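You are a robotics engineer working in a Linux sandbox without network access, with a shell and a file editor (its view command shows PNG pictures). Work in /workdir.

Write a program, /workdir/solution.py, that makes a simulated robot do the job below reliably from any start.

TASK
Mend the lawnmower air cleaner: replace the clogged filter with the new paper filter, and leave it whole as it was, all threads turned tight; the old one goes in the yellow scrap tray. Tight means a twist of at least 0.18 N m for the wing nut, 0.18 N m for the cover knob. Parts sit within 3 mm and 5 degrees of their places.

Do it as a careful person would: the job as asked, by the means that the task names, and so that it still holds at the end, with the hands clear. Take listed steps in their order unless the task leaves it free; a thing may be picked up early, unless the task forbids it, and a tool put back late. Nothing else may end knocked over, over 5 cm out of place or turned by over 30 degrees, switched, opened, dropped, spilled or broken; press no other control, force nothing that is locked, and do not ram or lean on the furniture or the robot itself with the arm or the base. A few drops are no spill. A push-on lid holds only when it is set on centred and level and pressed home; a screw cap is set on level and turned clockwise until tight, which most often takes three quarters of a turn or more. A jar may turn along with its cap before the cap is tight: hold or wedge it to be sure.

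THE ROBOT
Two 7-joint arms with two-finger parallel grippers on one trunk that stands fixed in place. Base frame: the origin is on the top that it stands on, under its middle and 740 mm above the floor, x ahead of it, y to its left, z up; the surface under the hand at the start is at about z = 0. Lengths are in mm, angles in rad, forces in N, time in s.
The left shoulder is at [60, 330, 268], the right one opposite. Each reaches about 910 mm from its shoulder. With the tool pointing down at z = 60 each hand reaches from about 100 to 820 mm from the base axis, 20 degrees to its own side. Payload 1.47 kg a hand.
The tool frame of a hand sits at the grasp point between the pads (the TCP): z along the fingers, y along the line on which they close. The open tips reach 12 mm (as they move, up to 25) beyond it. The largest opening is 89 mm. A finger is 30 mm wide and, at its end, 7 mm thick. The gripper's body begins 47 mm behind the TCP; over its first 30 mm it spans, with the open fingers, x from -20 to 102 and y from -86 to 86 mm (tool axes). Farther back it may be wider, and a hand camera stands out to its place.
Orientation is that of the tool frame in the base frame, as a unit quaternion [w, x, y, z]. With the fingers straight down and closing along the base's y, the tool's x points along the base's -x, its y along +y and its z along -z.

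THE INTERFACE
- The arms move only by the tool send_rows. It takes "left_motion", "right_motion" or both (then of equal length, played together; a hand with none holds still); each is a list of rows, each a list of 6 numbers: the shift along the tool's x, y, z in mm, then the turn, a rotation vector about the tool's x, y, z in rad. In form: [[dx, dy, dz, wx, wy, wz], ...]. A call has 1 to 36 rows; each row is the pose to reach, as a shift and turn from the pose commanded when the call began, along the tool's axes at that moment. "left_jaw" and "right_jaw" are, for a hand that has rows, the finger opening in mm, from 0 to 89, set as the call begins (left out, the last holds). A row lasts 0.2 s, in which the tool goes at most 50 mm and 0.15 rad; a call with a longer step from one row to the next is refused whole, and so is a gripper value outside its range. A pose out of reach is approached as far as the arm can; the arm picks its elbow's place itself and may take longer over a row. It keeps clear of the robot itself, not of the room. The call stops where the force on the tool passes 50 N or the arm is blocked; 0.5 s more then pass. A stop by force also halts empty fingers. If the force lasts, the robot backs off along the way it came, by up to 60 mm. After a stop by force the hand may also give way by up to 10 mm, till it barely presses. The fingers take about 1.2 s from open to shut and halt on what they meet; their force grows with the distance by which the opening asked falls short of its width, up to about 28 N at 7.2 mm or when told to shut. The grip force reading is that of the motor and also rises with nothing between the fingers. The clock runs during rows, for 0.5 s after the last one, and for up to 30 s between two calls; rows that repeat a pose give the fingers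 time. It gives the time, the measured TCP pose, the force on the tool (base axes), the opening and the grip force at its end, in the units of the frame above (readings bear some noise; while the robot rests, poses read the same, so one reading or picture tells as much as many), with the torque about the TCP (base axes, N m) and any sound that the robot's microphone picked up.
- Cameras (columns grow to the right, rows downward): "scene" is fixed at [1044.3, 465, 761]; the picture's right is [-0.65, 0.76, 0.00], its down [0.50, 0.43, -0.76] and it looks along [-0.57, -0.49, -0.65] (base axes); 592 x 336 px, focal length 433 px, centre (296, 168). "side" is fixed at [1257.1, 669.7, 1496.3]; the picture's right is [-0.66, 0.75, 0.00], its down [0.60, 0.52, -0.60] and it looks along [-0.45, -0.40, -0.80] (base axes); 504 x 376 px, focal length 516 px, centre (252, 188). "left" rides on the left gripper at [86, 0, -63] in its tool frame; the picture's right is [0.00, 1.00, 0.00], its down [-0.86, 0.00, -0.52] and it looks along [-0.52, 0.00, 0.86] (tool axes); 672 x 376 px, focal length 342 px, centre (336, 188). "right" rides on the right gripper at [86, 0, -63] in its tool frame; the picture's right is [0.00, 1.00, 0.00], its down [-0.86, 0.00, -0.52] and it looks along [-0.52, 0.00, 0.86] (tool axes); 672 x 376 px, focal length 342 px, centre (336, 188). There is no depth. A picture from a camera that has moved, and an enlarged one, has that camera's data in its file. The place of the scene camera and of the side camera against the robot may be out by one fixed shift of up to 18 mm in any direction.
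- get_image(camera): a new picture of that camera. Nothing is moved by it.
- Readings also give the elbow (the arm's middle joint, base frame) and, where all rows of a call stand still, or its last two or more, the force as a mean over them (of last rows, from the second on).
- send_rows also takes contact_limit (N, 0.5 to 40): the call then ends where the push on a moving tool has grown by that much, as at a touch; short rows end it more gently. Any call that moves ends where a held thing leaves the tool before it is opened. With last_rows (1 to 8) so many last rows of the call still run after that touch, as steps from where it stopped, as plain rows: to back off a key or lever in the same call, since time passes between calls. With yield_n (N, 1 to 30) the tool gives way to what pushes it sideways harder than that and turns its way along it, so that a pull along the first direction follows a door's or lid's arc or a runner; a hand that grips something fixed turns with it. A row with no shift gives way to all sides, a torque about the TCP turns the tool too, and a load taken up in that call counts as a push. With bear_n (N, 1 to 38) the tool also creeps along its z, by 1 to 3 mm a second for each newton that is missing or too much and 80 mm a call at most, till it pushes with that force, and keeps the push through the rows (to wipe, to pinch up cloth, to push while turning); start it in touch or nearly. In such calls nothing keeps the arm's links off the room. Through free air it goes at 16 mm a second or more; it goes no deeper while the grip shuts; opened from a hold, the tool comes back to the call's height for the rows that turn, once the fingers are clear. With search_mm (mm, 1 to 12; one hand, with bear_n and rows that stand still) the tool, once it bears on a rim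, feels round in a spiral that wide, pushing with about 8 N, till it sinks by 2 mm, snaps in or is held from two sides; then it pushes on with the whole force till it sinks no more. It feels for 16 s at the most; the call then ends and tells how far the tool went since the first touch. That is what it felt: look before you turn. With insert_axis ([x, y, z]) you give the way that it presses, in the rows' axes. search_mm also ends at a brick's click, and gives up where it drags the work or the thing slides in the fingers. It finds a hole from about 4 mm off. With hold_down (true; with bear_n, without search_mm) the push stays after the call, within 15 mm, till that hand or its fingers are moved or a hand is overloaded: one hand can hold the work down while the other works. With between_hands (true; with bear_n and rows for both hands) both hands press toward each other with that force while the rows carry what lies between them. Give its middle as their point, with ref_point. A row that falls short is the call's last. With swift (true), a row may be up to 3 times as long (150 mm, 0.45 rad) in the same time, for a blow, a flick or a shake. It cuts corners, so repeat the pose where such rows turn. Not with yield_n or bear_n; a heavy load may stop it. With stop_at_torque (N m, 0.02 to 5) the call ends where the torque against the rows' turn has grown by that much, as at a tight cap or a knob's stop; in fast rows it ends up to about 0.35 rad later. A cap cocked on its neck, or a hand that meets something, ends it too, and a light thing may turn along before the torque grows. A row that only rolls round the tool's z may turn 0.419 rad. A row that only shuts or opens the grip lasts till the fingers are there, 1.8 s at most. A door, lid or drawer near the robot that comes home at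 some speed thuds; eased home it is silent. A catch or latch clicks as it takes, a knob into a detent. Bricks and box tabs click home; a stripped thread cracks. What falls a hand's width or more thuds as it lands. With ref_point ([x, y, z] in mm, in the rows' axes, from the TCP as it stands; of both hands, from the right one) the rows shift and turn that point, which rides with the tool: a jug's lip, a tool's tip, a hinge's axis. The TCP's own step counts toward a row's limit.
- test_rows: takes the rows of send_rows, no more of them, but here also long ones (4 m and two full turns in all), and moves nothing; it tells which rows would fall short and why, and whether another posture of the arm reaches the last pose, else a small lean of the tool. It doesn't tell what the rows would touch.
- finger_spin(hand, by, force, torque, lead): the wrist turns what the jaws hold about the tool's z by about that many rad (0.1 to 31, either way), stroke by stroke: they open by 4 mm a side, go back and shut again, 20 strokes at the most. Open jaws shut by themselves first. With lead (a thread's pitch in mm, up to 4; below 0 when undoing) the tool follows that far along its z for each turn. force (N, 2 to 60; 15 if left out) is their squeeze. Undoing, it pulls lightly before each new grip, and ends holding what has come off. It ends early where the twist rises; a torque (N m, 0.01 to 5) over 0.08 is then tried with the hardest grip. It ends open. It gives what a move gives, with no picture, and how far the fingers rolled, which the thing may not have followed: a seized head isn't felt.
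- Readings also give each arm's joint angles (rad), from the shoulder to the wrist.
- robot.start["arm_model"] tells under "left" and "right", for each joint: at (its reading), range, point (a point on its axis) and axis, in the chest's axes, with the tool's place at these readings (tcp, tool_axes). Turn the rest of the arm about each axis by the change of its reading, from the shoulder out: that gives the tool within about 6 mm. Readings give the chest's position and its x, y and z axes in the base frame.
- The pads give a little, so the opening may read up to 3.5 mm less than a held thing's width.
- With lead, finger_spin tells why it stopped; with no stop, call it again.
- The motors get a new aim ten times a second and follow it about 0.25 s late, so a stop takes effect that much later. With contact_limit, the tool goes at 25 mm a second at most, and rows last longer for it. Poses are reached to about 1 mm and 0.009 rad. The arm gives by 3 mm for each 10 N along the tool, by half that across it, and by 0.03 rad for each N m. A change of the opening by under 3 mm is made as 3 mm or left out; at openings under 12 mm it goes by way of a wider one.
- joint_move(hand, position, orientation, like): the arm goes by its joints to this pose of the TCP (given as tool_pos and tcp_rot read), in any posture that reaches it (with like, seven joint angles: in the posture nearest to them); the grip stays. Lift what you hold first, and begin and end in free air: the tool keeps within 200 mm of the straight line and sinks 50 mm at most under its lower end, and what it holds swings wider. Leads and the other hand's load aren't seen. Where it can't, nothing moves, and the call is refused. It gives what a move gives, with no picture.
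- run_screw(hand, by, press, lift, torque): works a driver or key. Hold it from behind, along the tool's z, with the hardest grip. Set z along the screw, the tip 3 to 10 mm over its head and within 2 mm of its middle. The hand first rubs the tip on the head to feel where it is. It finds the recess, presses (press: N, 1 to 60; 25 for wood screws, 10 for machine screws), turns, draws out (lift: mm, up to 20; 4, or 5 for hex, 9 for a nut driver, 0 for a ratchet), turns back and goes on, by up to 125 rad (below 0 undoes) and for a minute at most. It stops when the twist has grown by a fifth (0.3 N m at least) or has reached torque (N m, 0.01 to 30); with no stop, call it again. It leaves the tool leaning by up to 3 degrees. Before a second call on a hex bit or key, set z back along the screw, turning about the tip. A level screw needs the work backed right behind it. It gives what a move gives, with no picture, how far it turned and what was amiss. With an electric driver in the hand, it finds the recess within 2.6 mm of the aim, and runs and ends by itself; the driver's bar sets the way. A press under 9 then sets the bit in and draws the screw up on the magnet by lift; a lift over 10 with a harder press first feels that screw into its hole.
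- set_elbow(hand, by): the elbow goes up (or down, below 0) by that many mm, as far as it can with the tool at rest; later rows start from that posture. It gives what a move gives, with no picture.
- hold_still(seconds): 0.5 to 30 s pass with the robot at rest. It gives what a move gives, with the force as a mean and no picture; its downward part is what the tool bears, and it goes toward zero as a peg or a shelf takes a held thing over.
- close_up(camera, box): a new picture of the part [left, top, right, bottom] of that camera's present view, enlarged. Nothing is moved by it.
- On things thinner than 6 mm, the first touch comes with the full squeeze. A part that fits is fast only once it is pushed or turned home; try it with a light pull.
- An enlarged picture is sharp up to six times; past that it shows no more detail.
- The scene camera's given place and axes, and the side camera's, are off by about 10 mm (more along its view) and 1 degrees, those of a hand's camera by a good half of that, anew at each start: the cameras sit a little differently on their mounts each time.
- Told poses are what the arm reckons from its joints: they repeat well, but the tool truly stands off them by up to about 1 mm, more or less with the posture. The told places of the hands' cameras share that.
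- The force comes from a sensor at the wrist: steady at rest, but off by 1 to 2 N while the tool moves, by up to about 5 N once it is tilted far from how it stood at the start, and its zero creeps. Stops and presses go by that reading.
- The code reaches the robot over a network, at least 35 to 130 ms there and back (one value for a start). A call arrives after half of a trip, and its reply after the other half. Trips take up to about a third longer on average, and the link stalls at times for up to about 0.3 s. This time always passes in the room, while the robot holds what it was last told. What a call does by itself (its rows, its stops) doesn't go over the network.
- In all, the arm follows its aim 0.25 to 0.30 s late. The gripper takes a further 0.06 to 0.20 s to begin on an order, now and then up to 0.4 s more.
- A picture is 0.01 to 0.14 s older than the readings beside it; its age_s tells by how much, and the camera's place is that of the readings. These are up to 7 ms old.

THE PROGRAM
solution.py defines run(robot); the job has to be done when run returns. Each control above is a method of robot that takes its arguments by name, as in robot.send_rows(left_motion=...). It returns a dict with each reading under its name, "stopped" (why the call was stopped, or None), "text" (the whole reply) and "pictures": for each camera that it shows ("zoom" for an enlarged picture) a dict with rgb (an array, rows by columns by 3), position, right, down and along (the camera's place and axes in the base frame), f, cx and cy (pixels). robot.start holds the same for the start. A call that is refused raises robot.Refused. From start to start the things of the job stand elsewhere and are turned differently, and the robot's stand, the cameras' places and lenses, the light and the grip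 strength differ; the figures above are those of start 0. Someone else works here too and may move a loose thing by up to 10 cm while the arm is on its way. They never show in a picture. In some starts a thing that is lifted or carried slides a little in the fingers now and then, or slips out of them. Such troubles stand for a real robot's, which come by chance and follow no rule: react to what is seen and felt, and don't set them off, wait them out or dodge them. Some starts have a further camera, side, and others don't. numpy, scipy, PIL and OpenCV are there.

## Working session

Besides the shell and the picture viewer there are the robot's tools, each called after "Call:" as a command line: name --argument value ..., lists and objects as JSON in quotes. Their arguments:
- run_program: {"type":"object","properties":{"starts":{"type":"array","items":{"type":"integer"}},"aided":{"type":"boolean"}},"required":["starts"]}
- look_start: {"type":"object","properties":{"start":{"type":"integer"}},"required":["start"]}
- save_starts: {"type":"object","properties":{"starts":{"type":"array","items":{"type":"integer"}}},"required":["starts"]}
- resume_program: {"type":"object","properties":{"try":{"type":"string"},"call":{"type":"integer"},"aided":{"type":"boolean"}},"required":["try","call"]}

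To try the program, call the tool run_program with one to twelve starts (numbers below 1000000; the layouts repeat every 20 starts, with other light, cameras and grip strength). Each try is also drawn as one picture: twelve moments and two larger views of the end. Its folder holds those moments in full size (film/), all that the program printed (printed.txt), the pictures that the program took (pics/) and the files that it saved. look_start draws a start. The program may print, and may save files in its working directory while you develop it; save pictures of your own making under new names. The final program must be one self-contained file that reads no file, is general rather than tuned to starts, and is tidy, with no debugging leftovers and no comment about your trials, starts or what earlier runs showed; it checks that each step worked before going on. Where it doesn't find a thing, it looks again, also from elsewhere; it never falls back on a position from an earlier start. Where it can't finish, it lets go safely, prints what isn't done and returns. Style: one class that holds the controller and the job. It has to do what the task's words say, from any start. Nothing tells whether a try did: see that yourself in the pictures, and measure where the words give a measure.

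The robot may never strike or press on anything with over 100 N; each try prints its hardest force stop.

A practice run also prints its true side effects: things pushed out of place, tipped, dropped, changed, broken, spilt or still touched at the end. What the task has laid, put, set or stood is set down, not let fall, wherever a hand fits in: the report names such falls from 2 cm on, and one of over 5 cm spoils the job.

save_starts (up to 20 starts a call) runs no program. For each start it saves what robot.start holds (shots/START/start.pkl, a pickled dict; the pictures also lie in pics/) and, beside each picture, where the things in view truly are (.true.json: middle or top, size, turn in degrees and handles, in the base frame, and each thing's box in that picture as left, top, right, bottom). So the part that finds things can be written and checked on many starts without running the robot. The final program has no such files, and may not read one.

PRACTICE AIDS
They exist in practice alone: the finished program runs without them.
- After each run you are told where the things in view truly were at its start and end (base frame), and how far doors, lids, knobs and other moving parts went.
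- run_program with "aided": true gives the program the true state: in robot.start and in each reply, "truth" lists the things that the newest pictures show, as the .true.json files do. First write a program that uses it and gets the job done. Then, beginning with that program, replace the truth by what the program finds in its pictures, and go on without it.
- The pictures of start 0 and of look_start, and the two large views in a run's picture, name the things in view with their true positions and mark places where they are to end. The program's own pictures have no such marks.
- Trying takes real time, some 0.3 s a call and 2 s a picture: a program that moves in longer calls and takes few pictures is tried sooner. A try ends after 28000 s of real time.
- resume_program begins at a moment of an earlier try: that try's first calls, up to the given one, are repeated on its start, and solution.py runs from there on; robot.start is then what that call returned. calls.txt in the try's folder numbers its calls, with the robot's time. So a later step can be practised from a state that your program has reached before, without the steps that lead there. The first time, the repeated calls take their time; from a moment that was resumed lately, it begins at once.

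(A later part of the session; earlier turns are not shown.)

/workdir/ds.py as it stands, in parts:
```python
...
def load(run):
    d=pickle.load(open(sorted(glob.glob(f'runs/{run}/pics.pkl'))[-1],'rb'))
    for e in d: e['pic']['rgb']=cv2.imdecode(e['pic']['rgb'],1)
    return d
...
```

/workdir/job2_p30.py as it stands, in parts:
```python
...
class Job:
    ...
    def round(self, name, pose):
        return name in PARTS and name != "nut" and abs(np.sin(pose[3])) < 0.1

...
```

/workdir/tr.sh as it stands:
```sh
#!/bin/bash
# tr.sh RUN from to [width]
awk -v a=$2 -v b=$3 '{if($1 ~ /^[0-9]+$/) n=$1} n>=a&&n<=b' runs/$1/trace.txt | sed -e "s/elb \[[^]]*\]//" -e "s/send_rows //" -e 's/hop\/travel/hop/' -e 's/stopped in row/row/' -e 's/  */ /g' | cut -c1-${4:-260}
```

```bash
cd /workdir && cut -c1-420 runs/058_start305/trace.txt | head -40; grep -c leant runs/058*/trace.txt; python - <<'E'
import pickle
P=pickle.load(open('runs/058_start305/pics.pkl','rb'))
for k,v in P[0]['state'].items():
    if k!='arm_model': print(k,v)
E
```

```text
STEP survey ()
1 2.4 send_rows l survey/travel [372.3 121.6 401.6] lean 0.0 q [ 0.1  1.6 -0.1] elb [ 14. 334. 562.] F [-0.1, -0.2, 0.0] Tz 0.0 w 88.7 None   
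2 4.0 send_rows r survey/travel [ 428.8 -275.   380.7] lean 0.0 q [1.2 2.7 3.1] elb [ 276. -129.  306.] F [-0.1, -0.1, -0.2] Tz 0.0 w 88.7 None   ["right hand out of reach, approached as far as the arm can: row 4 (row 4: the arm would meet the robot's body; short by 0.0 mm and 0.279 rad)"]
3 5.1 send_rows r survey/travel/go_home [ 428.5 -274.8  381. ] lean 0.0 q [1.2 2.7 3.1] elb [ 276. -129.  307.] F [0.0, 0.0, -0.3] Tz 0.0 w 88.7 None   
4 7.7 joint_move r survey/travel/go_home/take_posture [ 243.8 -234.7  524.1] lean 0.33 q [0.6 2.2 1.6] elb [ -61. -137.  459.] F [-0.1, 0.2, 0.1] Tz -0.02 w 88.7 None  stopped (right hand): the arm was blocked; the commanded pose is now the measured one ['the right wrist leant on something, up to 24 N']
TROUBLE a pose was out of reach
5 8.7 send_rows l survey/travel [372.2 121.4 401.7] lean 0.0 q [ 0.1  1.6 -0.1] elb [ 14. 334. 562.] F [-0.1, 0.1, 0.2] Tz 0.0 w 88.7 None   ['the right wrist leant on something, up to 11 N']
6 11.2 send_rows r survey/travel [ 244.2 -235.1  523.8] lean 0.21 q [0.4 2.1 0.9] elb [ -97. -207.  489.] F [-0.1, 0.2, -0.2] Tz -0.01 w 88.7 None  stopped in row 10 (right hand): the arm was blocked; the commanded pose is now the measured one ['the right forearm leant on something, up to 19 N']
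7 12.8 send_rows r survey/travel [ 243.9 -235.4  523.2] lean 0.29 q [0.6 2.1 1.3] elb [ -81. -162.  469.] F [-0.2, 0.3, 0.1] Tz -0.02 w 88.7 None   
TROUBLE stopped in row 10 (right hand): the arm was blocked; the commanded pose is now the measured one
8 13.9 send_rows l survey/travel [372.3 121.8 401.7] lean 0.0 q [ 0.1  1.6 -0.1] elb [ 14. 334. 562.] F [0.1, 0.0, 0.2] Tz 0.0 w 88.7 None   
9 16.0 send_rows r survey/travel [ 242.3 -234.2  525.1] lean 0.2 q [0.4 2.1 0.8] elb [-100. -213.  490.] F [-0.2, 0.0, -0.2] Tz -0.01 w 88.7 None  stopped in row 8 (right hand): the arm was blocked; the commanded pose is now the measured one ['the right forearm leant on something, up to 29 N']
10 17.8 send_rows r survey/travel [ 243.6 -235.   523.6] lean 0.28 q [0.6 2.1 1.3] elb [ -85. -169.  472.] F [-0.2, 0.3, -0.1] Tz -0.02 w 88.7 None   ['the right forearm leant on something, up to 7 N']
TROUBLE stopped in row 8 (right hand): the arm was blocked; the commanded pose is now the measured one
11 18.7 send_rows l survey/travel [372.3 121.8 401.7] lean 0.0 q [ 0.1  1.6 -0.1] elb [ 14. 334. 562.] F [0.0, 0.0, 0.3] Tz 0.0 w 88.7 None   
12 20.6 send_rows r survey/travel [ 243.7 -234.8  524.7] lean 0.21 q [0.4 2.1 0.8] elb [ -99. -212.  490.] F [0.0, 0.2, -0.1] Tz -0.01 w 88.7 None  stopped in row 7 (right hand): the arm was blocked; the commanded pose is now the measured one ['the right forearm leant on something, up to 21 N']
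13 22.3 send_rows r survey/travel [ 243.2 -234.3  523.4] lean 0.28 q [0.6 2.1 1.3] elb [ -86. -170.  472.] F [0.0, 0.3, -0.2] Tz -0.02 w 88.7 None   
TROUBLE stopped in row 7 (right hand): the arm was blocked; the commanded pose is now the measured one
14 23.3 send_rows l survey/travel [372.3 121.8 401.7] lean 0.0 q [ 0.1  1.6 -0.1] elb [ 14. 334. 562.] F [0.1, 0.2, 0.3] Tz 0.0 w 88.7 None   
15 25.2 send_rows r survey/travel [ 243.6 -234.5  524.4] lean 0.21 q [0.4 2.1 0.9] elb [ -99. -210.  490.] F [-0.2, 0.4, 0.0] Tz -0.02 w 88.7 None  stopped in row 7 (right hand): the arm was blocked; the commanded pose is now the measured one ['the right forearm leant on something, up to 18 N']
16 26.8 send_rows r survey/travel [ 243.5 -235.6  523.7] lean 0.28 q [0.6 2.1 1.3] elb [ -85. -170.  473.] F [-0.2, 0.2, -0.2] Tz -0.01 w 88.7 None   
TROUBLE stopped in row 7 (right hand): the arm was blocked; the commanded pose is now the measured one
17 27.8 send_rows l survey/travel [372.3 121.8 401.7] lean 0.0 q [ 0.1  1.6 -0.1] elb [ 14. 334. 562.] F [0.0, 0.1, 0.3] Tz 0.0 w 88.7 None   
18 29.7 send_rows r survey/travel [ 243.6 -235.3  524.1] lean 0.21 q [0.4 2.1 0.9] elb [-100. -211.  489.] F [-0.2, 0.1, 0.0] Tz -0.01 w 88.7 None  stopped in row 7 (right hand): the arm was blocked; the commanded pose is now the measured one ['the right forearm leant on something, up to 12 N']
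19 31.4 send_rows r survey/travel [ 244.3 -234.6  524.3] lean 0.28 q [0.6 2.1 1.3] elb [ -86. -170.  472.] F [-0.1, 0.2, -0.1] Tz -0.01 w 88.7 None   
TROUBLE stopped in row 7 (right hand): the arm was blocked; the commanded pose is now the measured one
20 32.3 send_rows l survey/travel [372.3 121.8 401.7] lean 0.0 q [ 0.1  1.6 -0.1] elb [ 14. 334. 562.] F [-0.1, 0.1, 0.3] Tz 0.0 w 88.7 None   
21 34.2 send_rows r survey/travel [ 243.1 -234.2  525.3] lean 0.21 q [0.4 2.1 0.9] elb [ -99. -212.  490.] F [-0.3, 0.1, 0.1] Tz -0.01 w 88.7 None  stopped in row 7 (right hand): the arm was blocked; the commanded pose is now the measured one ['the right forearm leant on something, up to 13 N']
22 35.9 send_rows r survey/travel [ 243.7 -235.1  523.9] lean 0.29 q [0.6 2.1 1.3] elb [ -87. -171.  472.] F [-0.1, 0.2, 0.0] Tz -0.02 w 88.7 None   
TROUBLE stopped in row 7 (right hand): the arm was blocked; the commanded pose is now the measured one
23 36.8 send_rows l survey/travel [372.3 121.8 401.7] lean 0.0 q [ 0.1  1.6 -0.1] elb [ 14. 334. 562.] F [-0.2, 0.0, 0.2] Tz 0.0 w 88.7 None   
24 38.7 send_rows r survey/travel [ 242.8 -234.1  525.3] lean 0.2 q [0.4 2.1 0.9] elb [-100. -214.  490.] F [0.1, 0.3, -0.1] Tz -0.01 w 88.7 None  stopped in row 7 (right hand): the arm was blocked (forearm on something outside); the commanded pose is now the measured one ['the right forearm leant on something, up to 25 N']
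25 40.5 send_rows r survey/travel [ 243.4 -234.8  523.8] lean 0.29 q [0.6 2.1 1.3] elb [ -87. -171.  472.] F [-0.3, 0.3, 0.0] Tz -0.02 w 88.7 None   
TROUBLE stopped in row 7 (right hand): the arm was blocked (forearm on something outside); the commanded pose is now the measured one
26 41.5 send_rows l survey/travel [372.3 121.8 401.7] lean 0.0 q [ 0.1  1.6 -0.1] elb [ 14. 334. 562.] F [-0.1, 0.1, 0.2] Tz 0.0 w 88.7 None   
27 43.3 send_rows r survey/travel [ 243.6 -234.9  524.2] lean 0.21 q [0.4 2.1 0.9] elb [ -99. -210.  489.] F [-0.4, 0.3, -0.1] Tz -0.02 w 88.7 None  stopped in row 7 (right hand): the arm was blocked (forearm on something outside); the commanded pose is now the measured one ['the right forearm leant on something, up to 14 N']
28 45.0 send_rows r survey/travel [ 244.1 -234.6  524.2] lean 0.28 q [0.5 2.1 1.3] elb [ -87. -173.  474.] F [-0.2, 0.2, -0.1] Tz -0.02 w 88.7 None   
TROUBLE stopped in row 7 (right hand): the arm was blocked (forearm on something outside); the commanded pose is now the measured one
29 45.9 send_rows l survey/travel [372.3 121.8 401.7] lean 0.0 q [ 0.1  1.6 -0.1] elb [ 14. 334. 562.] F [-0.1, 0.2, 0.3] Tz 0.0 w 88.7 None   
30 47.8 send_rows r survey/travel [ 242.3 -233.7  525.5] lean 0.21 q [0.4 2.1 0.9] elb [-102. -216.  491.] F [-0.1, 0.1, -0.1] Tz -0.02 w 88.7 None  stopped in row 7 (right hand): the arm was blocked; the commanded pose is now the measured one ['the right forearm leant on something, up to 20 N']
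runs/058_start300/trace.txt:0
runs/058_start301/trace.txt:0
runs/058_start302/trace.txt:0
runs/058_start303/trace.txt:0
runs/058_start305/trace.txt:13
runs/058_start306/trace.txt:0
runs/058_start308/trace.txt:0
runs/058_start309/trace.txt:0
runs/058_start311/trace.txt:0
runs/058_start313/trace.txt:0
runs/058_start314/trace.txt:0
runs/058_start317/trace.txt:0
stopped None
time 0.0
left_tool_pos [372.3, 122.1, 402.0]
left_tcp_rot [0.0, 0.001, 1.0, -0.001]
left_wrist_force [0.0, 0.1, -0.1]
left_ft_torque [-0.01, 0.0, 0.0]
left_gripper_width 88.7
left_finger_force 0.1
left_joint angles [0.693, -0.319, -0.084, 1.864, -0.024, 1.595, -2.531]
left_elbow [30.0, 359.9, 563.0]
right_tool_pos [428.4, -274.6, 380.9]
right_tcp_rot [0.0, 0.001, 1.0, -0.001]
right_wrist_force [-0.1, 0.0, 0.1]
right_ft_torque [0.0, -0.01, 0.0]
right_gripper_width 88.7
right_finger_force 0.0
right_joint angles [-1.107, -0.646, 0.846, 1.916, 0.469, 1.676, 2.826]
right_elbow [28.9, -179.8, 522.9]
chest position [0.1, 0.0, 268.1]
chest axes [[1.0, 0.0, 0.0], [0.0, 1.0, 0.0], [0.0, 0.0, 1.0]]
```

View /workdir/runs/058_start305/film.png

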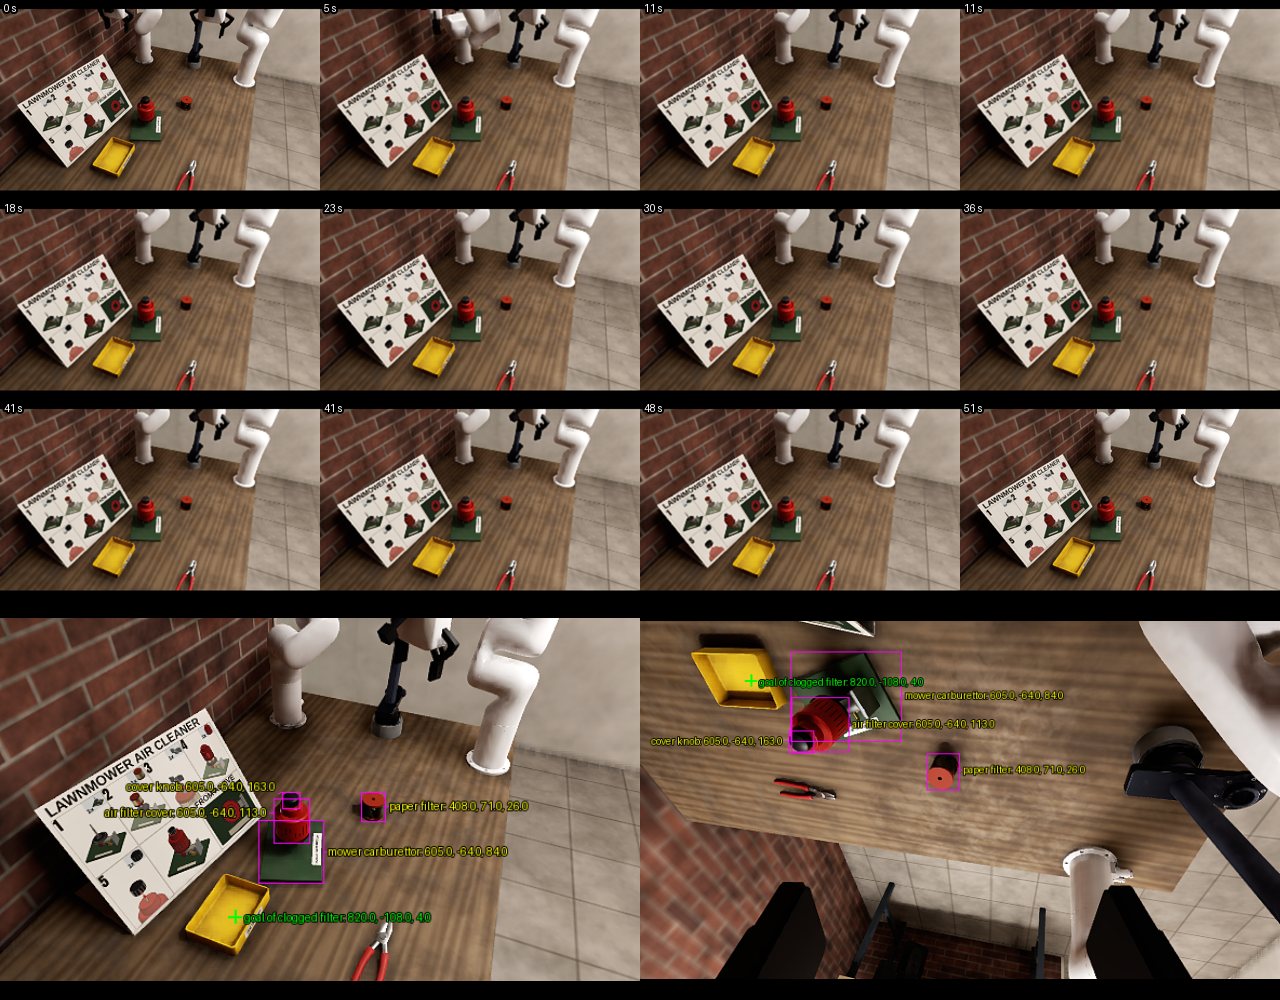

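```bash
cd /workdir && cat > t_st.py <<'E'
import pickle,glob,re,numpy as np
seen={}
for f in sorted(glob.glob('shots/*/start.pkl')):
    s=pickle.load(open(f,'rb')); seen[int(f.split('/')[1])]={k:v for k,v in s.items() if k!='pictures'}
for f in sorted(glob.glob('runs/*_start*/pics.pkl')):
    n=int(re.search(r'start(\d+)',f).group(1))
    if n in seen: continue
    try: P=pickle.load(open(f,'rb'))
    except Exception: continue
    if P and P[0]['state'].get('time')==0: seen[n]=P[0]['state']
pickle.dump(seen,open('starts.pkl','wb'))
print(len(seen))
for n in sorted(seen,key=lambda n:(n%20,n)):
    s=seen[n]
    if n%20 in (0,5,6) or s['right_joint angles'][6]>0 or s['left_joint angles'][6]>0 or abs(s['right_joint angles'][2])>0.5 or abs(s['left_joint angles'][2])>0.7:
        print(n%20,n,'R',np.round(s['right_tool_pos']),np.round(s['right_joint angles'],2),np.round(s['right_elbow']),'L',np.round(s['left_tool_pos']),np.round(s['left_joint angles'],2))
s=next(iter(seen.values())); print(s['arm_model']['right']['range'])
E
python t_st.py
```

```text
83
0 0 R [ 350. -175.  357.] [ 0.32 -0.5   0.13  2.13  0.06  1.51 -2.71] [ -32. -354.  550.] L [356. 164. 457.] [ 1.08 -0.41 -0.39  1.74 -0.16  1.78 -2.46]
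0 120 R [ 397. -238.  364.] [ 0.31 -0.43 -0.04  2.07 -0.02  1.5  -2.86] [ -10. -355.  556.] L [375. 114. 398.] [ 0.89 -0.31 -0.23  1.86 -0.07  1.58 -2.47]
0 200 R [ 336. -202.  455.] [ 0.34 -0.48  0.06  1.83  0.03  1.79 -2.74] [ -26. -357.  552.] L [363. 147. 431.] [ 1.14 -0.4  -0.43  1.8  -0.17  1.71 -2.42]
0 300 R [ 354. -166.  400.] [ 0.44 -0.44  0.05  1.97  0.02  1.61 -2.66] [ -12. -361.  555.] L [378. 102. 453.] [ 0.74 -0.21 -0.1   1.61 -0.02  1.74 -2.5 ]
3 303 R [ 374. -117.  375.] [ 0.95 -0.34 -0.29  1.94 -0.09  1.52 -2.46] [  43. -380.  561.] L [417. 202. 380.] [ 1.52 -0.56 -0.83  1.91 -0.41  1.63 -2.4 ]
5 5 R [ 356. -163.  451.] [ 0.54 -0.38 -0.02  1.77 -0.01  1.75 -2.62] [  10. -361.  560.] L [361. 151. 386.] [ 1.1  -0.46 -0.41  1.98 -0.18  1.59 -2.42]
5 105 R [ 343. -189.  418.] [ 0.3  -0.49  0.11  1.95  0.05  1.68 -2.74] [ -31. -351.  551.] L [372. 124. 433.] [ 0.89 -0.3  -0.24  1.75 -0.07  1.69 -2.48]
5 205 R [ 403. -228.  350.] [ 0.35 -0.41 -0.05  2.09 -0.02  1.46 -2.83] [  -3. -356.  558.] L [376. 112. 437.] [ 0.9  -0.26 -0.24  1.7  -0.06  1.7  -2.47]
5 305 R [ 428. -275.  381.] [-1.11 -0.65  0.85  1.92  0.47  1.68  2.83] [  29. -180.  523.] L [372. 122. 402.] [ 0.69 -0.32 -0.08  1.86 -0.02  1.6  -2.53]
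6 6 R [ 360. -155.  374.] [ 0.47 -0.43  0.04  2.04  0.02  1.53 -2.63] [  -7. -362.  556.] L [335. 203. 356.] [ 1.15 -0.69 -0.47  2.19 -0.3   1.58 -2.37]
6 106 R [ 378. -101.  439.] [ 0.83 -0.23 -0.17  1.67 -0.04  1.7  -2.48] [  56. -348.  565.] L [335. 203. 398.] [ 0.82 -0.58 -0.25  2.06 -0.14  1.65 -2.54]
6 126 R [ 372. -123.  385.] [ 0.77 -0.34 -0.14  1.92 -0.05  1.55 -2.51] [  31. -368.  562.] L [359. 156. 416.] [ 1.12 -0.45 -0.42  1.88 -0.18  1.67 -2.42]
6 206 R [ 378. -101.  353.] [ 0.93 -0.3  -0.25  1.98 -0.08  1.45 -2.45] [  48. -368.  563.] L [365. 142. 392.] [ 1.02 -0.41 -0.35  1.94 -0.14  1.59 -2.45]
6 306 R [ 366. -139.  354.] [ 0.53 -0.39  0.02  2.07  0.01  1.47 -2.59] [   4. -361.  559.] L [339. 195. 409.] [ 1.24 -0.63 -0.49  1.99 -0.28  1.72 -2.35]
11 11 R [ 374. -432.  401.] [-1.04 -0.56  0.49  1.98  0.25  1.66  2.55] [  24. -218.  542.] L [391.   5. 385.] [ 0.68 -0.03  0.1   1.63  0.    1.55 -2.37]
11 111 R [ 434. -427.  386.] [-1.21 -0.43  0.72  1.88  0.28  1.59  2.62] [  62. -236.  550.] L [462.  31. 349.] [ 0.55  0.08  0.1   1.6  -0.01  1.46 -2.5 ]
11 131 R [ 333. -322.  377.] [ 1.18 -0.96 -0.59  2.16 -0.49  1.82 -2.46] [   5. -539.  472.] L [391.  22. 417.] [ 0.48 -0.05  0.26  1.55  0.01  1.64 -2.4 ]
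11 211 R [ 353. -300.  389.] [ 1.3  -0.9  -0.64  2.07 -0.5   1.82 -2.42] [  36. -533.  484.] L [391.  28. 328.] [ 0.47 -0.11  0.26  1.87  0.03  1.38 -2.43]
11 311 R [ 361. -290.  399.] [ 1.31 -0.83 -0.65  2.02 -0.48  1.82 -2.43] [  42. -521.  496.] L [390.  32. 328.] [ 0.69 -0.12  0.04  1.88  0.01  1.38 -2.41]
13 213 R [ 428. -281.  381.] [ 1.55 -0.77 -0.88  1.9  -0.58  1.75 -2.43] [  97. -510.  502.] L [384.  76. 427.] [ 0.76 -0.17 -0.08  1.66 -0.01  1.66 -2.46]
[[-3.05433, 3.05433], [-2.02458, 2.05949], [-3.05433, 3.05433], [-0.05236, 3.15905], [-3.05433, 3.05433], [-1.65806, 3.10669], [-3.05433, 3.05433]]
```

```bash
cd /workdir && grep -n "STEP\|TROUBLE\|MOVED" runs/058_start308/trace.txt | cut -c1-200 | head -40; ./tr.sh 058_start308 318 372 260
```

```text
1:STEP survey ()
28:STEP remove ('knob',)
70:STEP remove ('cover',)
88:STEP remove ('nut',)
145:STEP scrap ('old filter',)
166:STEP fit ('new filter',)
178:TROUBLE the new filter slipped out of the fingers
489:TROUBLE the new filter is nowhere to be seen
543:TROUBLE stopped in row 15 (right hand): the force on the tool passed its limit at 71 N (the readings are from after the stop) (hand on the other arm); the commanded pose is now the measured one
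551:TROUBLE stopped in row 9 (left hand): the force on the tool passed its limit at 56 N (the readings are from after the stop) (hand on the other arm); the commanded pose is now the measured one
574:   MOVED new filter [474. 312.  34.] [474. 306.  26.]
637:STEP fit ('nut',)
695:STEP fit ('cover',)
716:STEP fit ('knob',)
726:TROUBLE the knob slipped out of the fingers
857:STEP finish ()
318 710.4 l recover/recover [476.2 204.5 220.8] lean 0.0 q [-0.1 1.1 0.6] F [-0.1, 0.8, -1.0] Tz -0.01 w 88.7 None 
319 get_image fit/examine/look taken
 NOTE new filter 0.24 0.27 d[-1.5 -1.9] h135/-135.0 tip1.6 z0 | 0.14 0.13 d[-29.9 8.2] h193/-135.0 tip1.6 z0 | 0.11 0.18 d[-16.6 15.4] h287/-135.0 tip1.6 z0 | 0.10 0.15 d[-21.2 24.2] h-4/-135.0 tip1.6 z0
 NOTE new filter 0.10 0.07 d[155.7 413.5] h244/-135.0 tip1.6 z0 | 0.10 0.10 d[144.9 413.8] h-0/-135.0 tip3.1 z0 | 0.10 0.10 d[146.6 415.6] h0/-135.0 tip3.1 z4 | 0.10 0.09 d[158.7 410.7] h63/-135.0 tip0.2 z0
 NOTE new filter 0.29 0.09 d[161.3 444.6] h-38/-135.0 tip1.6 z4 | 0.10 0.10 d[196.2 418.1] h0/-135.0 tip3.1 z0 | 0.10 0.10 d[194.6 415.6] h0/-135.0 tip3.1 z4 | 0.09 0.11 d[197.1 420.3] h0/-135.0 tip0.0 z0
 NOTE new filter 0.12 0.05 d[ 99.1 455.1] h242/-135.0 tip0.2 z0 | 0.12 0.06 d[105.8 453.3] h191/-135.0 tip0.2 z0 | 0.12 0.06 d[ 94.3 450.7] h0/-135.0 tip0.0 z0 | 0.11 0.10 d[ 92.6 442.7] h66/-135.0 tip0.2 z0
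 NOTE new filter 0.12 0.06 d[250.4 362. ] h146/-135.0 tip1.6 z0 | 0.12 0.05 d[249.7 361.9] h144/-135.0 tip1.6 z4 | 0.11 0.06 d[249.6 364.8] h328/-135.0 tip1.6 z0 | 0.11 0.05 d[247.7 364.9] h323/-135.0 tip1.6 z4
320 716.4 l view_carburettor/look_at_stud/hop [327.4 4.7 228.3] lean 0.0 q [-0.1 1.1 0. ] F [0.0, 0.9, -0.9] Tz -0.01 w 88.7 None 
321 get_image on_stud/view_carburettor/look_at_stud/look taken
 NOTE carburettor 0.39 0.22 d[-4. 5.] h215/-144.0 tip0.0 z0 | 0.39 0.24 d[-2.8 3.3] h215/-144.0 tip0.0 z0
 NOTE new filter -1.00 0.01 d[ 30. 241.] h0/-135.0 tip0.0 z118
322 test_rows sightings/<genexpr>/tour/reaches every row is in reach
323 720.8 l <genexpr>/tour/hop [264.7 72. 320.1] lean 0.0 q [-0.2 1.4 -1.4] F [0.2, 1.2, -0.9] Tz 0.0 w 88.7 None 
324 get_image sightings/<genexpr>/tour/look taken
 NOTE new filter 0.09 0.06 d[ 44.3 412.1] h120/-135.0 tip0.2 z0 | 0.09 0.06 d[ 46.5 417. ] h141/-135.0 tip0.2 z0 | 0.08 0.07 d[ 49.8 423.7] h-0/-135.0 tip0.0 z0 | 0.08 0.09 d[ 53.7 425.4] h225/-135.0 tip0.2 z0
325 725.7 l use/stow/hop [387. 667.5 399. ] lean 0.0 q [-0.7 1.8 -1.5] F [0.0, 0.8, -0.9] Tz -0.01 w 88.7 None 
326 727.1 set_elbow l examine/look_around/use/stow [387.3 666.9 398.8] lean 0.0 q [-0.2 1.6 -1.8] F [0.0, 0.7, -0.5] Tz -0.01 w 88.7 None ['left hand out of reach, approached as far as the arm can: row 1']
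327 test_rows examine/look_around/first_in_reach/reaches every row is in reach
328 729.5 r examine/look_around/hop [ 281.2 -223.2 299.9] lean 0.01 q [-0.3 1.6 -1.5] F [-0.6, 0.6, 0.1] Tz -0.01 w 88.7 None 
329 730.9 r examine/look_around/hop [ 280.7 -222.8 160.1] lean 0.0 q [-0.5 1.2 -1.5] F [-0.6, 0.3, 0.0] Tz 0.0 w 88.7 None 
330 get_image fit/examine/look_around/look taken
331 test_rows examine/look_around/first_in_reach/reaches every row is in reach
332 733.5 r examine/look_around/hop [ 290. -237.7 159.6] lean 0.0 q [-0.4 1.1 -0.7] F [-0.6, 0.2, -0.6] Tz 0.0 w 88.7 None 
333 735.8 r examine/look_around/hop [ 299.9 -253.1 160.2] lean 0.0 q [-0.2 1. 0.2] F [-0.7, 0.7, 0.1] Tz -0.01 w 88.7 None 
334 738.1 r examine/look_around/hop [ 308. -268.8 160.4] lean 0.0 q [-0.1 1. 1. ] F [-0.4, 0.6, 0.1] Tz 0.0 w 88.7 None 
335 739.9 r examine/look_around/hop [ 311.8 -277.6 160.3] lean 0.0 q [0. 1. 1.5] F [-0.1, 0.6, -0.1] Tz 0.0 w 88.7 None 
336 get_image fit/examine/look_around/look taken
337 test_rows examine/look_around/first_in_reach/reaches every row is in reach
338 743.1 r examine/look_around/hop [ 321.3 -255.9 172.3] lean 0.0 q [-0.1 1. 0.8] F [-0.8, 0.3, 0.2] Tz 0.0 w 88.7 None 
339 745.4 r examine/look_around/hop [ 330.8 -230.7 171.8] lean 0.0 q [-0.2 1. -0. ] F [-0.3, 0.5, 0.0] Tz 0.0 w 88.7 None 
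340 746.2 r examine/look_around/hop [ 331.3 -231.3 160.3] lean 0.0 q [-0.2 1. -0. ] F [-0.2, 0.4, -0.1] Tz 0.01 w 88.7 None 
341 get_image fit/examine/look_around/look taken
 NOTE new filter 0.59 0.21 d[-0.8 -1.9] h317/-135.0 tip1.6 z0 | 0.59 0.16 d[-1.4 -1.8] h136/-135.0 tip1.6 z0 | 0.59 0.16 d[-1.4 -1.9] h136/-135.0 tip1.6 z0 | 0.11 0.08 d[-0.9 -2.8] h8/-135.0 tip1.6 z0 | 0.10 0.06 d[ 34.9 -35.2] h117/-135.0 tip0.2 z0 | 0.10 0.0
342 751.3 r use/stow/hop [ 341.4 -223.3 399.8] lean 0.0 q [-0.1 1.7 0. ] F [-0.5, 0.6, -0.1] Tz -0.01 w 88.7 None 
343 752.3 r use/stow/hop [ 373.1 -197.4 399.7] lean 0.0 q [-0.1 1.6 0.1] F [-0.6, 0.4, -0.2] Tz -0.01 w 88.7 None 
344 test_rows fetch/pick/first_in_reach/reaches every row is in reach
345 759.9 l fetch/pick/hop [ 259.6 -205.6 61.5] lean 0.95 q [-2.2 0.9 2.3] F [-1.2, -0.2, -2.6] Tz 0.11 w 76.0 None 
346 get_image fetch/pick/locate/look taken
 NOTE new filter 0.53 0.22 d[-1. 0.9] h495/-135.0 tip1.6 z0 | 0.52 0.21 d[-1.1 0.9] h495/-135.0 tip1.6 z0
347 761.0 l fit/fetch/pick/travel [ 259.5 -202.4 61.5] lean 0.95 q [-2.2 0.9 2.3] F [-1.4, -0.6, -2.7] Tz 0.16 w 76.0 None 
348 764.7 l fit/fetch/pick/slide [ 287.1 -226.9 35.7] lean 0.95 q [-2.3 0.9 2.3] F [-1.0, -0.5, -2.7] Tz 0.12 w 76.0 None 
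349 766.7 l fetch/pick/shut/jaws [ 286.9 -227.3 35.5] lean 0.95 q [-2.3 0.9 2.3] F [-1.2, -0.2, -2.6] Tz 0.12 w 54.4 None 
350 767.7 l pick/lift/<genexpr>/slide [ 280.3 -221.6 41.2] lean 0.95 q [-2.3 0.9 2.3] F [-1.3, -0.3, -2.9] Tz 0.12 w 54.4 new filter in-hand [ 8. 0. 26.] tilt 90 yaw -134.0 
351 769.1 l fetch/pick/lift/travel [ 259.9 -202.2 61.3] lean 0.95 q [-2.2 0.9 2.3] F [-1.2, -0.2, -3.2] Tz 0.1 w 54.4 new filter in-hand [ 8. 0. 26.] tilt 90 yaw -134.0 
352 772.0 l set_down/first_in_reach/mind_wrist/go_home [ 260. -202.1 330.7] lean 0.95 q [-1. 0.3 1.3] F [-1.5, -0.3, -2.8] Tz 0.12 w 54.4 new filter in-hand [ 9. 0. 26.] tilt 90 yaw -134.0 
REFUSED joint_move first_in_reach/mind_wrist/go_home/take_posture it found no way there; nothing moved
REFUSED joint_move first_in_reach/mind_wrist/go_home/take_posture it found no way there; nothing moved
353 774.1 joint_move l first_in_reach/mind_wrist/go_home/take_posture [524. 249. 419.3] lean 0.95 q [-0.9 1.2 1.3] F [-2.0, 1.3, -2.0] Tz -0.3 w 54.4 new filter in-hand [-1. -0. 29.] tilt 115 yaw -84.0 
354 776.5 joint_move l first_in_reach/mind_wrist/go_home/take_posture [360.9 165.6 393.9] lean 0.0 q [ 0. 1.6 -0. ] F [0.0, 1.0, -1.5] Tz -0.01 w 54.4 new filter in-hand [-1. 0. 30.] tilt 169 yaw -164.0 
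355 test_rows fetch/set_down/first_in_reach/reaches left hand would fall short: row 8, 9, 10, 11, 12, 13, 14, 15, 16, 17, 18, 19 (row 8: the arm would meet the other arm; short by 25.0 mm and 0.052 rad; another posture of the arm reaches the last pose)
356 test_rows fetch/set_down/first_in_reach/reaches every row is in reach
357 780.1 l fetch/set_down/hop [ 301.7 -126.1 395.8] lean 0.6 q [0.6 1.3 1.4] F [0.9, 2.5, -2.4] Tz 0.06 w 54.4 new filter in-hand [-0. -0. 29.] tilt 156 yaw -91.0 row 15 (right hand): the force on the tool passed its limit at 71 N (the readings are from after
358 782.0 l fetch/set_down/hop [321. -15.7 395.4] lean 0.32 q [0.4 1.6 0.9] F [0.6, 0.2, -1.6] Tz -0.02 w 54.4 new filter in-hand [-1. 1. 29.] tilt 168 yaw -127.0 
TROUBLE row 15 (right hand): the force on the tool passed its limit at 71 N (the readings are from after the stop) (hand on the other arm); the commanded pose is now the measured one
359 782.8 l recover/recover/jaws [320.5 -16.5 395.3] lean 0.33 q [0.4 1.6 0.9] F [0.5, 0.2, -1.5] Tz -0.02 w 54.4 new filter in-hand [-1. -0. 29.] tilt 168 yaw -127.0 
360 783.8 l recover/lift/<genexpr>/slide [320.5 -16.5 405.9] lean 0.33 q [0.4 1.6 0.9] F [0.6, 0.1, -1.4] Tz -0.02 w 54.4 new filter in-hand [-1. 1. 30.] tilt 168 yaw -127.0 
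361 784.7 l recover/recover/lift/travel [320.5 -16.5 405.8] lean 0.33 q [0.4 1.6 0.9] F [0.6, 0.1, -1.3] Tz -0.02 w 54.4 new filter in-hand [-1. 1. 30.] tilt 168 yaw -127.0 
362 test_rows recover/set_down/first_in_reach/reaches left hand would fall short: row 8, 9, 11, 12, 13, 14, 15, 16, 17, 18 (row 8: the arm would meet the other arm; short by 8.0 mm and 0.035 rad; another posture of the arm reaches the last pose)
363 test_rows recover/set_down/first_in_reach/reaches every row is in reach
364 787.5 l recover/set_down/hop [ 294.2 -154.8 410.4] lean 0.63 q [0.6 1.3 1.6] F [0.9, -0.9, -2.7] Tz -0.12 w 54.1 new filter in-hand [ 3. -0. 30.] tilt 158 yaw -85.0 row 9 (left hand): the force on the tool passed its limit at 56 N (the readings are from af
365 789.3 l recover/set_down/hop [313.1 -50.4 404.9] lean 0.39 q [0.4 1.6 1. ] F [0.6, 0.1, -1.8] Tz -0.02 w 54.1 new filter in-hand [ 3. 0. 30.] tilt 168 yaw -118.0 
TROUBLE row 9 (left hand): the force on the tool passed its limit at 56 N (the readings are from after the stop) (hand on the other arm); the commanded pose is now the measured one
366 790.1 l recover/recover/jaws [313.3 -51.1 405.5] lean 0.39 q [0.4 1.6 1. ] F [0.9, 0.1, -1.6] Tz -0.04 w 54.1 new filter in-hand [ 3. 0. 31.] tilt 168 yaw -118.0 
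367 test_rows recover/set_down/first_in_reach/reaches every row is in reach
368 797.7 l recover/set_down/hop [473.1 326.6 75.1] lean 0.62 q [0.8 1. 0.7] F [0.3, -0.7, -2.3] Tz -0.03 w 54.1 new filter in-hand [ 6. -0. 33.] tilt 160 yaw -44.0 
369 800.3 l recover/recover/set_down/slide [473.7 326.8 64.3] lean 0.62 q [0.8 1. 0.7] F [0.5, -0.7, -1.5] Tz -0.04 w 54.1 new filter in-hand [ 6. 0. 33.] tilt 160 yaw -44.0 row 10 (left hand): the force on the tool changed by as much as was asked; the command
370 801.8 l recover/recover/set_down/jaws [473.7 326.8 64.2] lean 0.62 q [0.8 1. 0.7] F [0.3, -0.8, -1.9] Tz -0.03 w 78.4 new filter 
371 803.6 l recover/recover/set_down/travel [472.7 370.4 128.5] lean 0.62 q [0.7 1.1 0.8] F [0.3, -0.8, -1.9] Tz -0.03 w 78.4 None 
372 test_rows examine/look_around/first_in_reach/reaches every row is in reach
```

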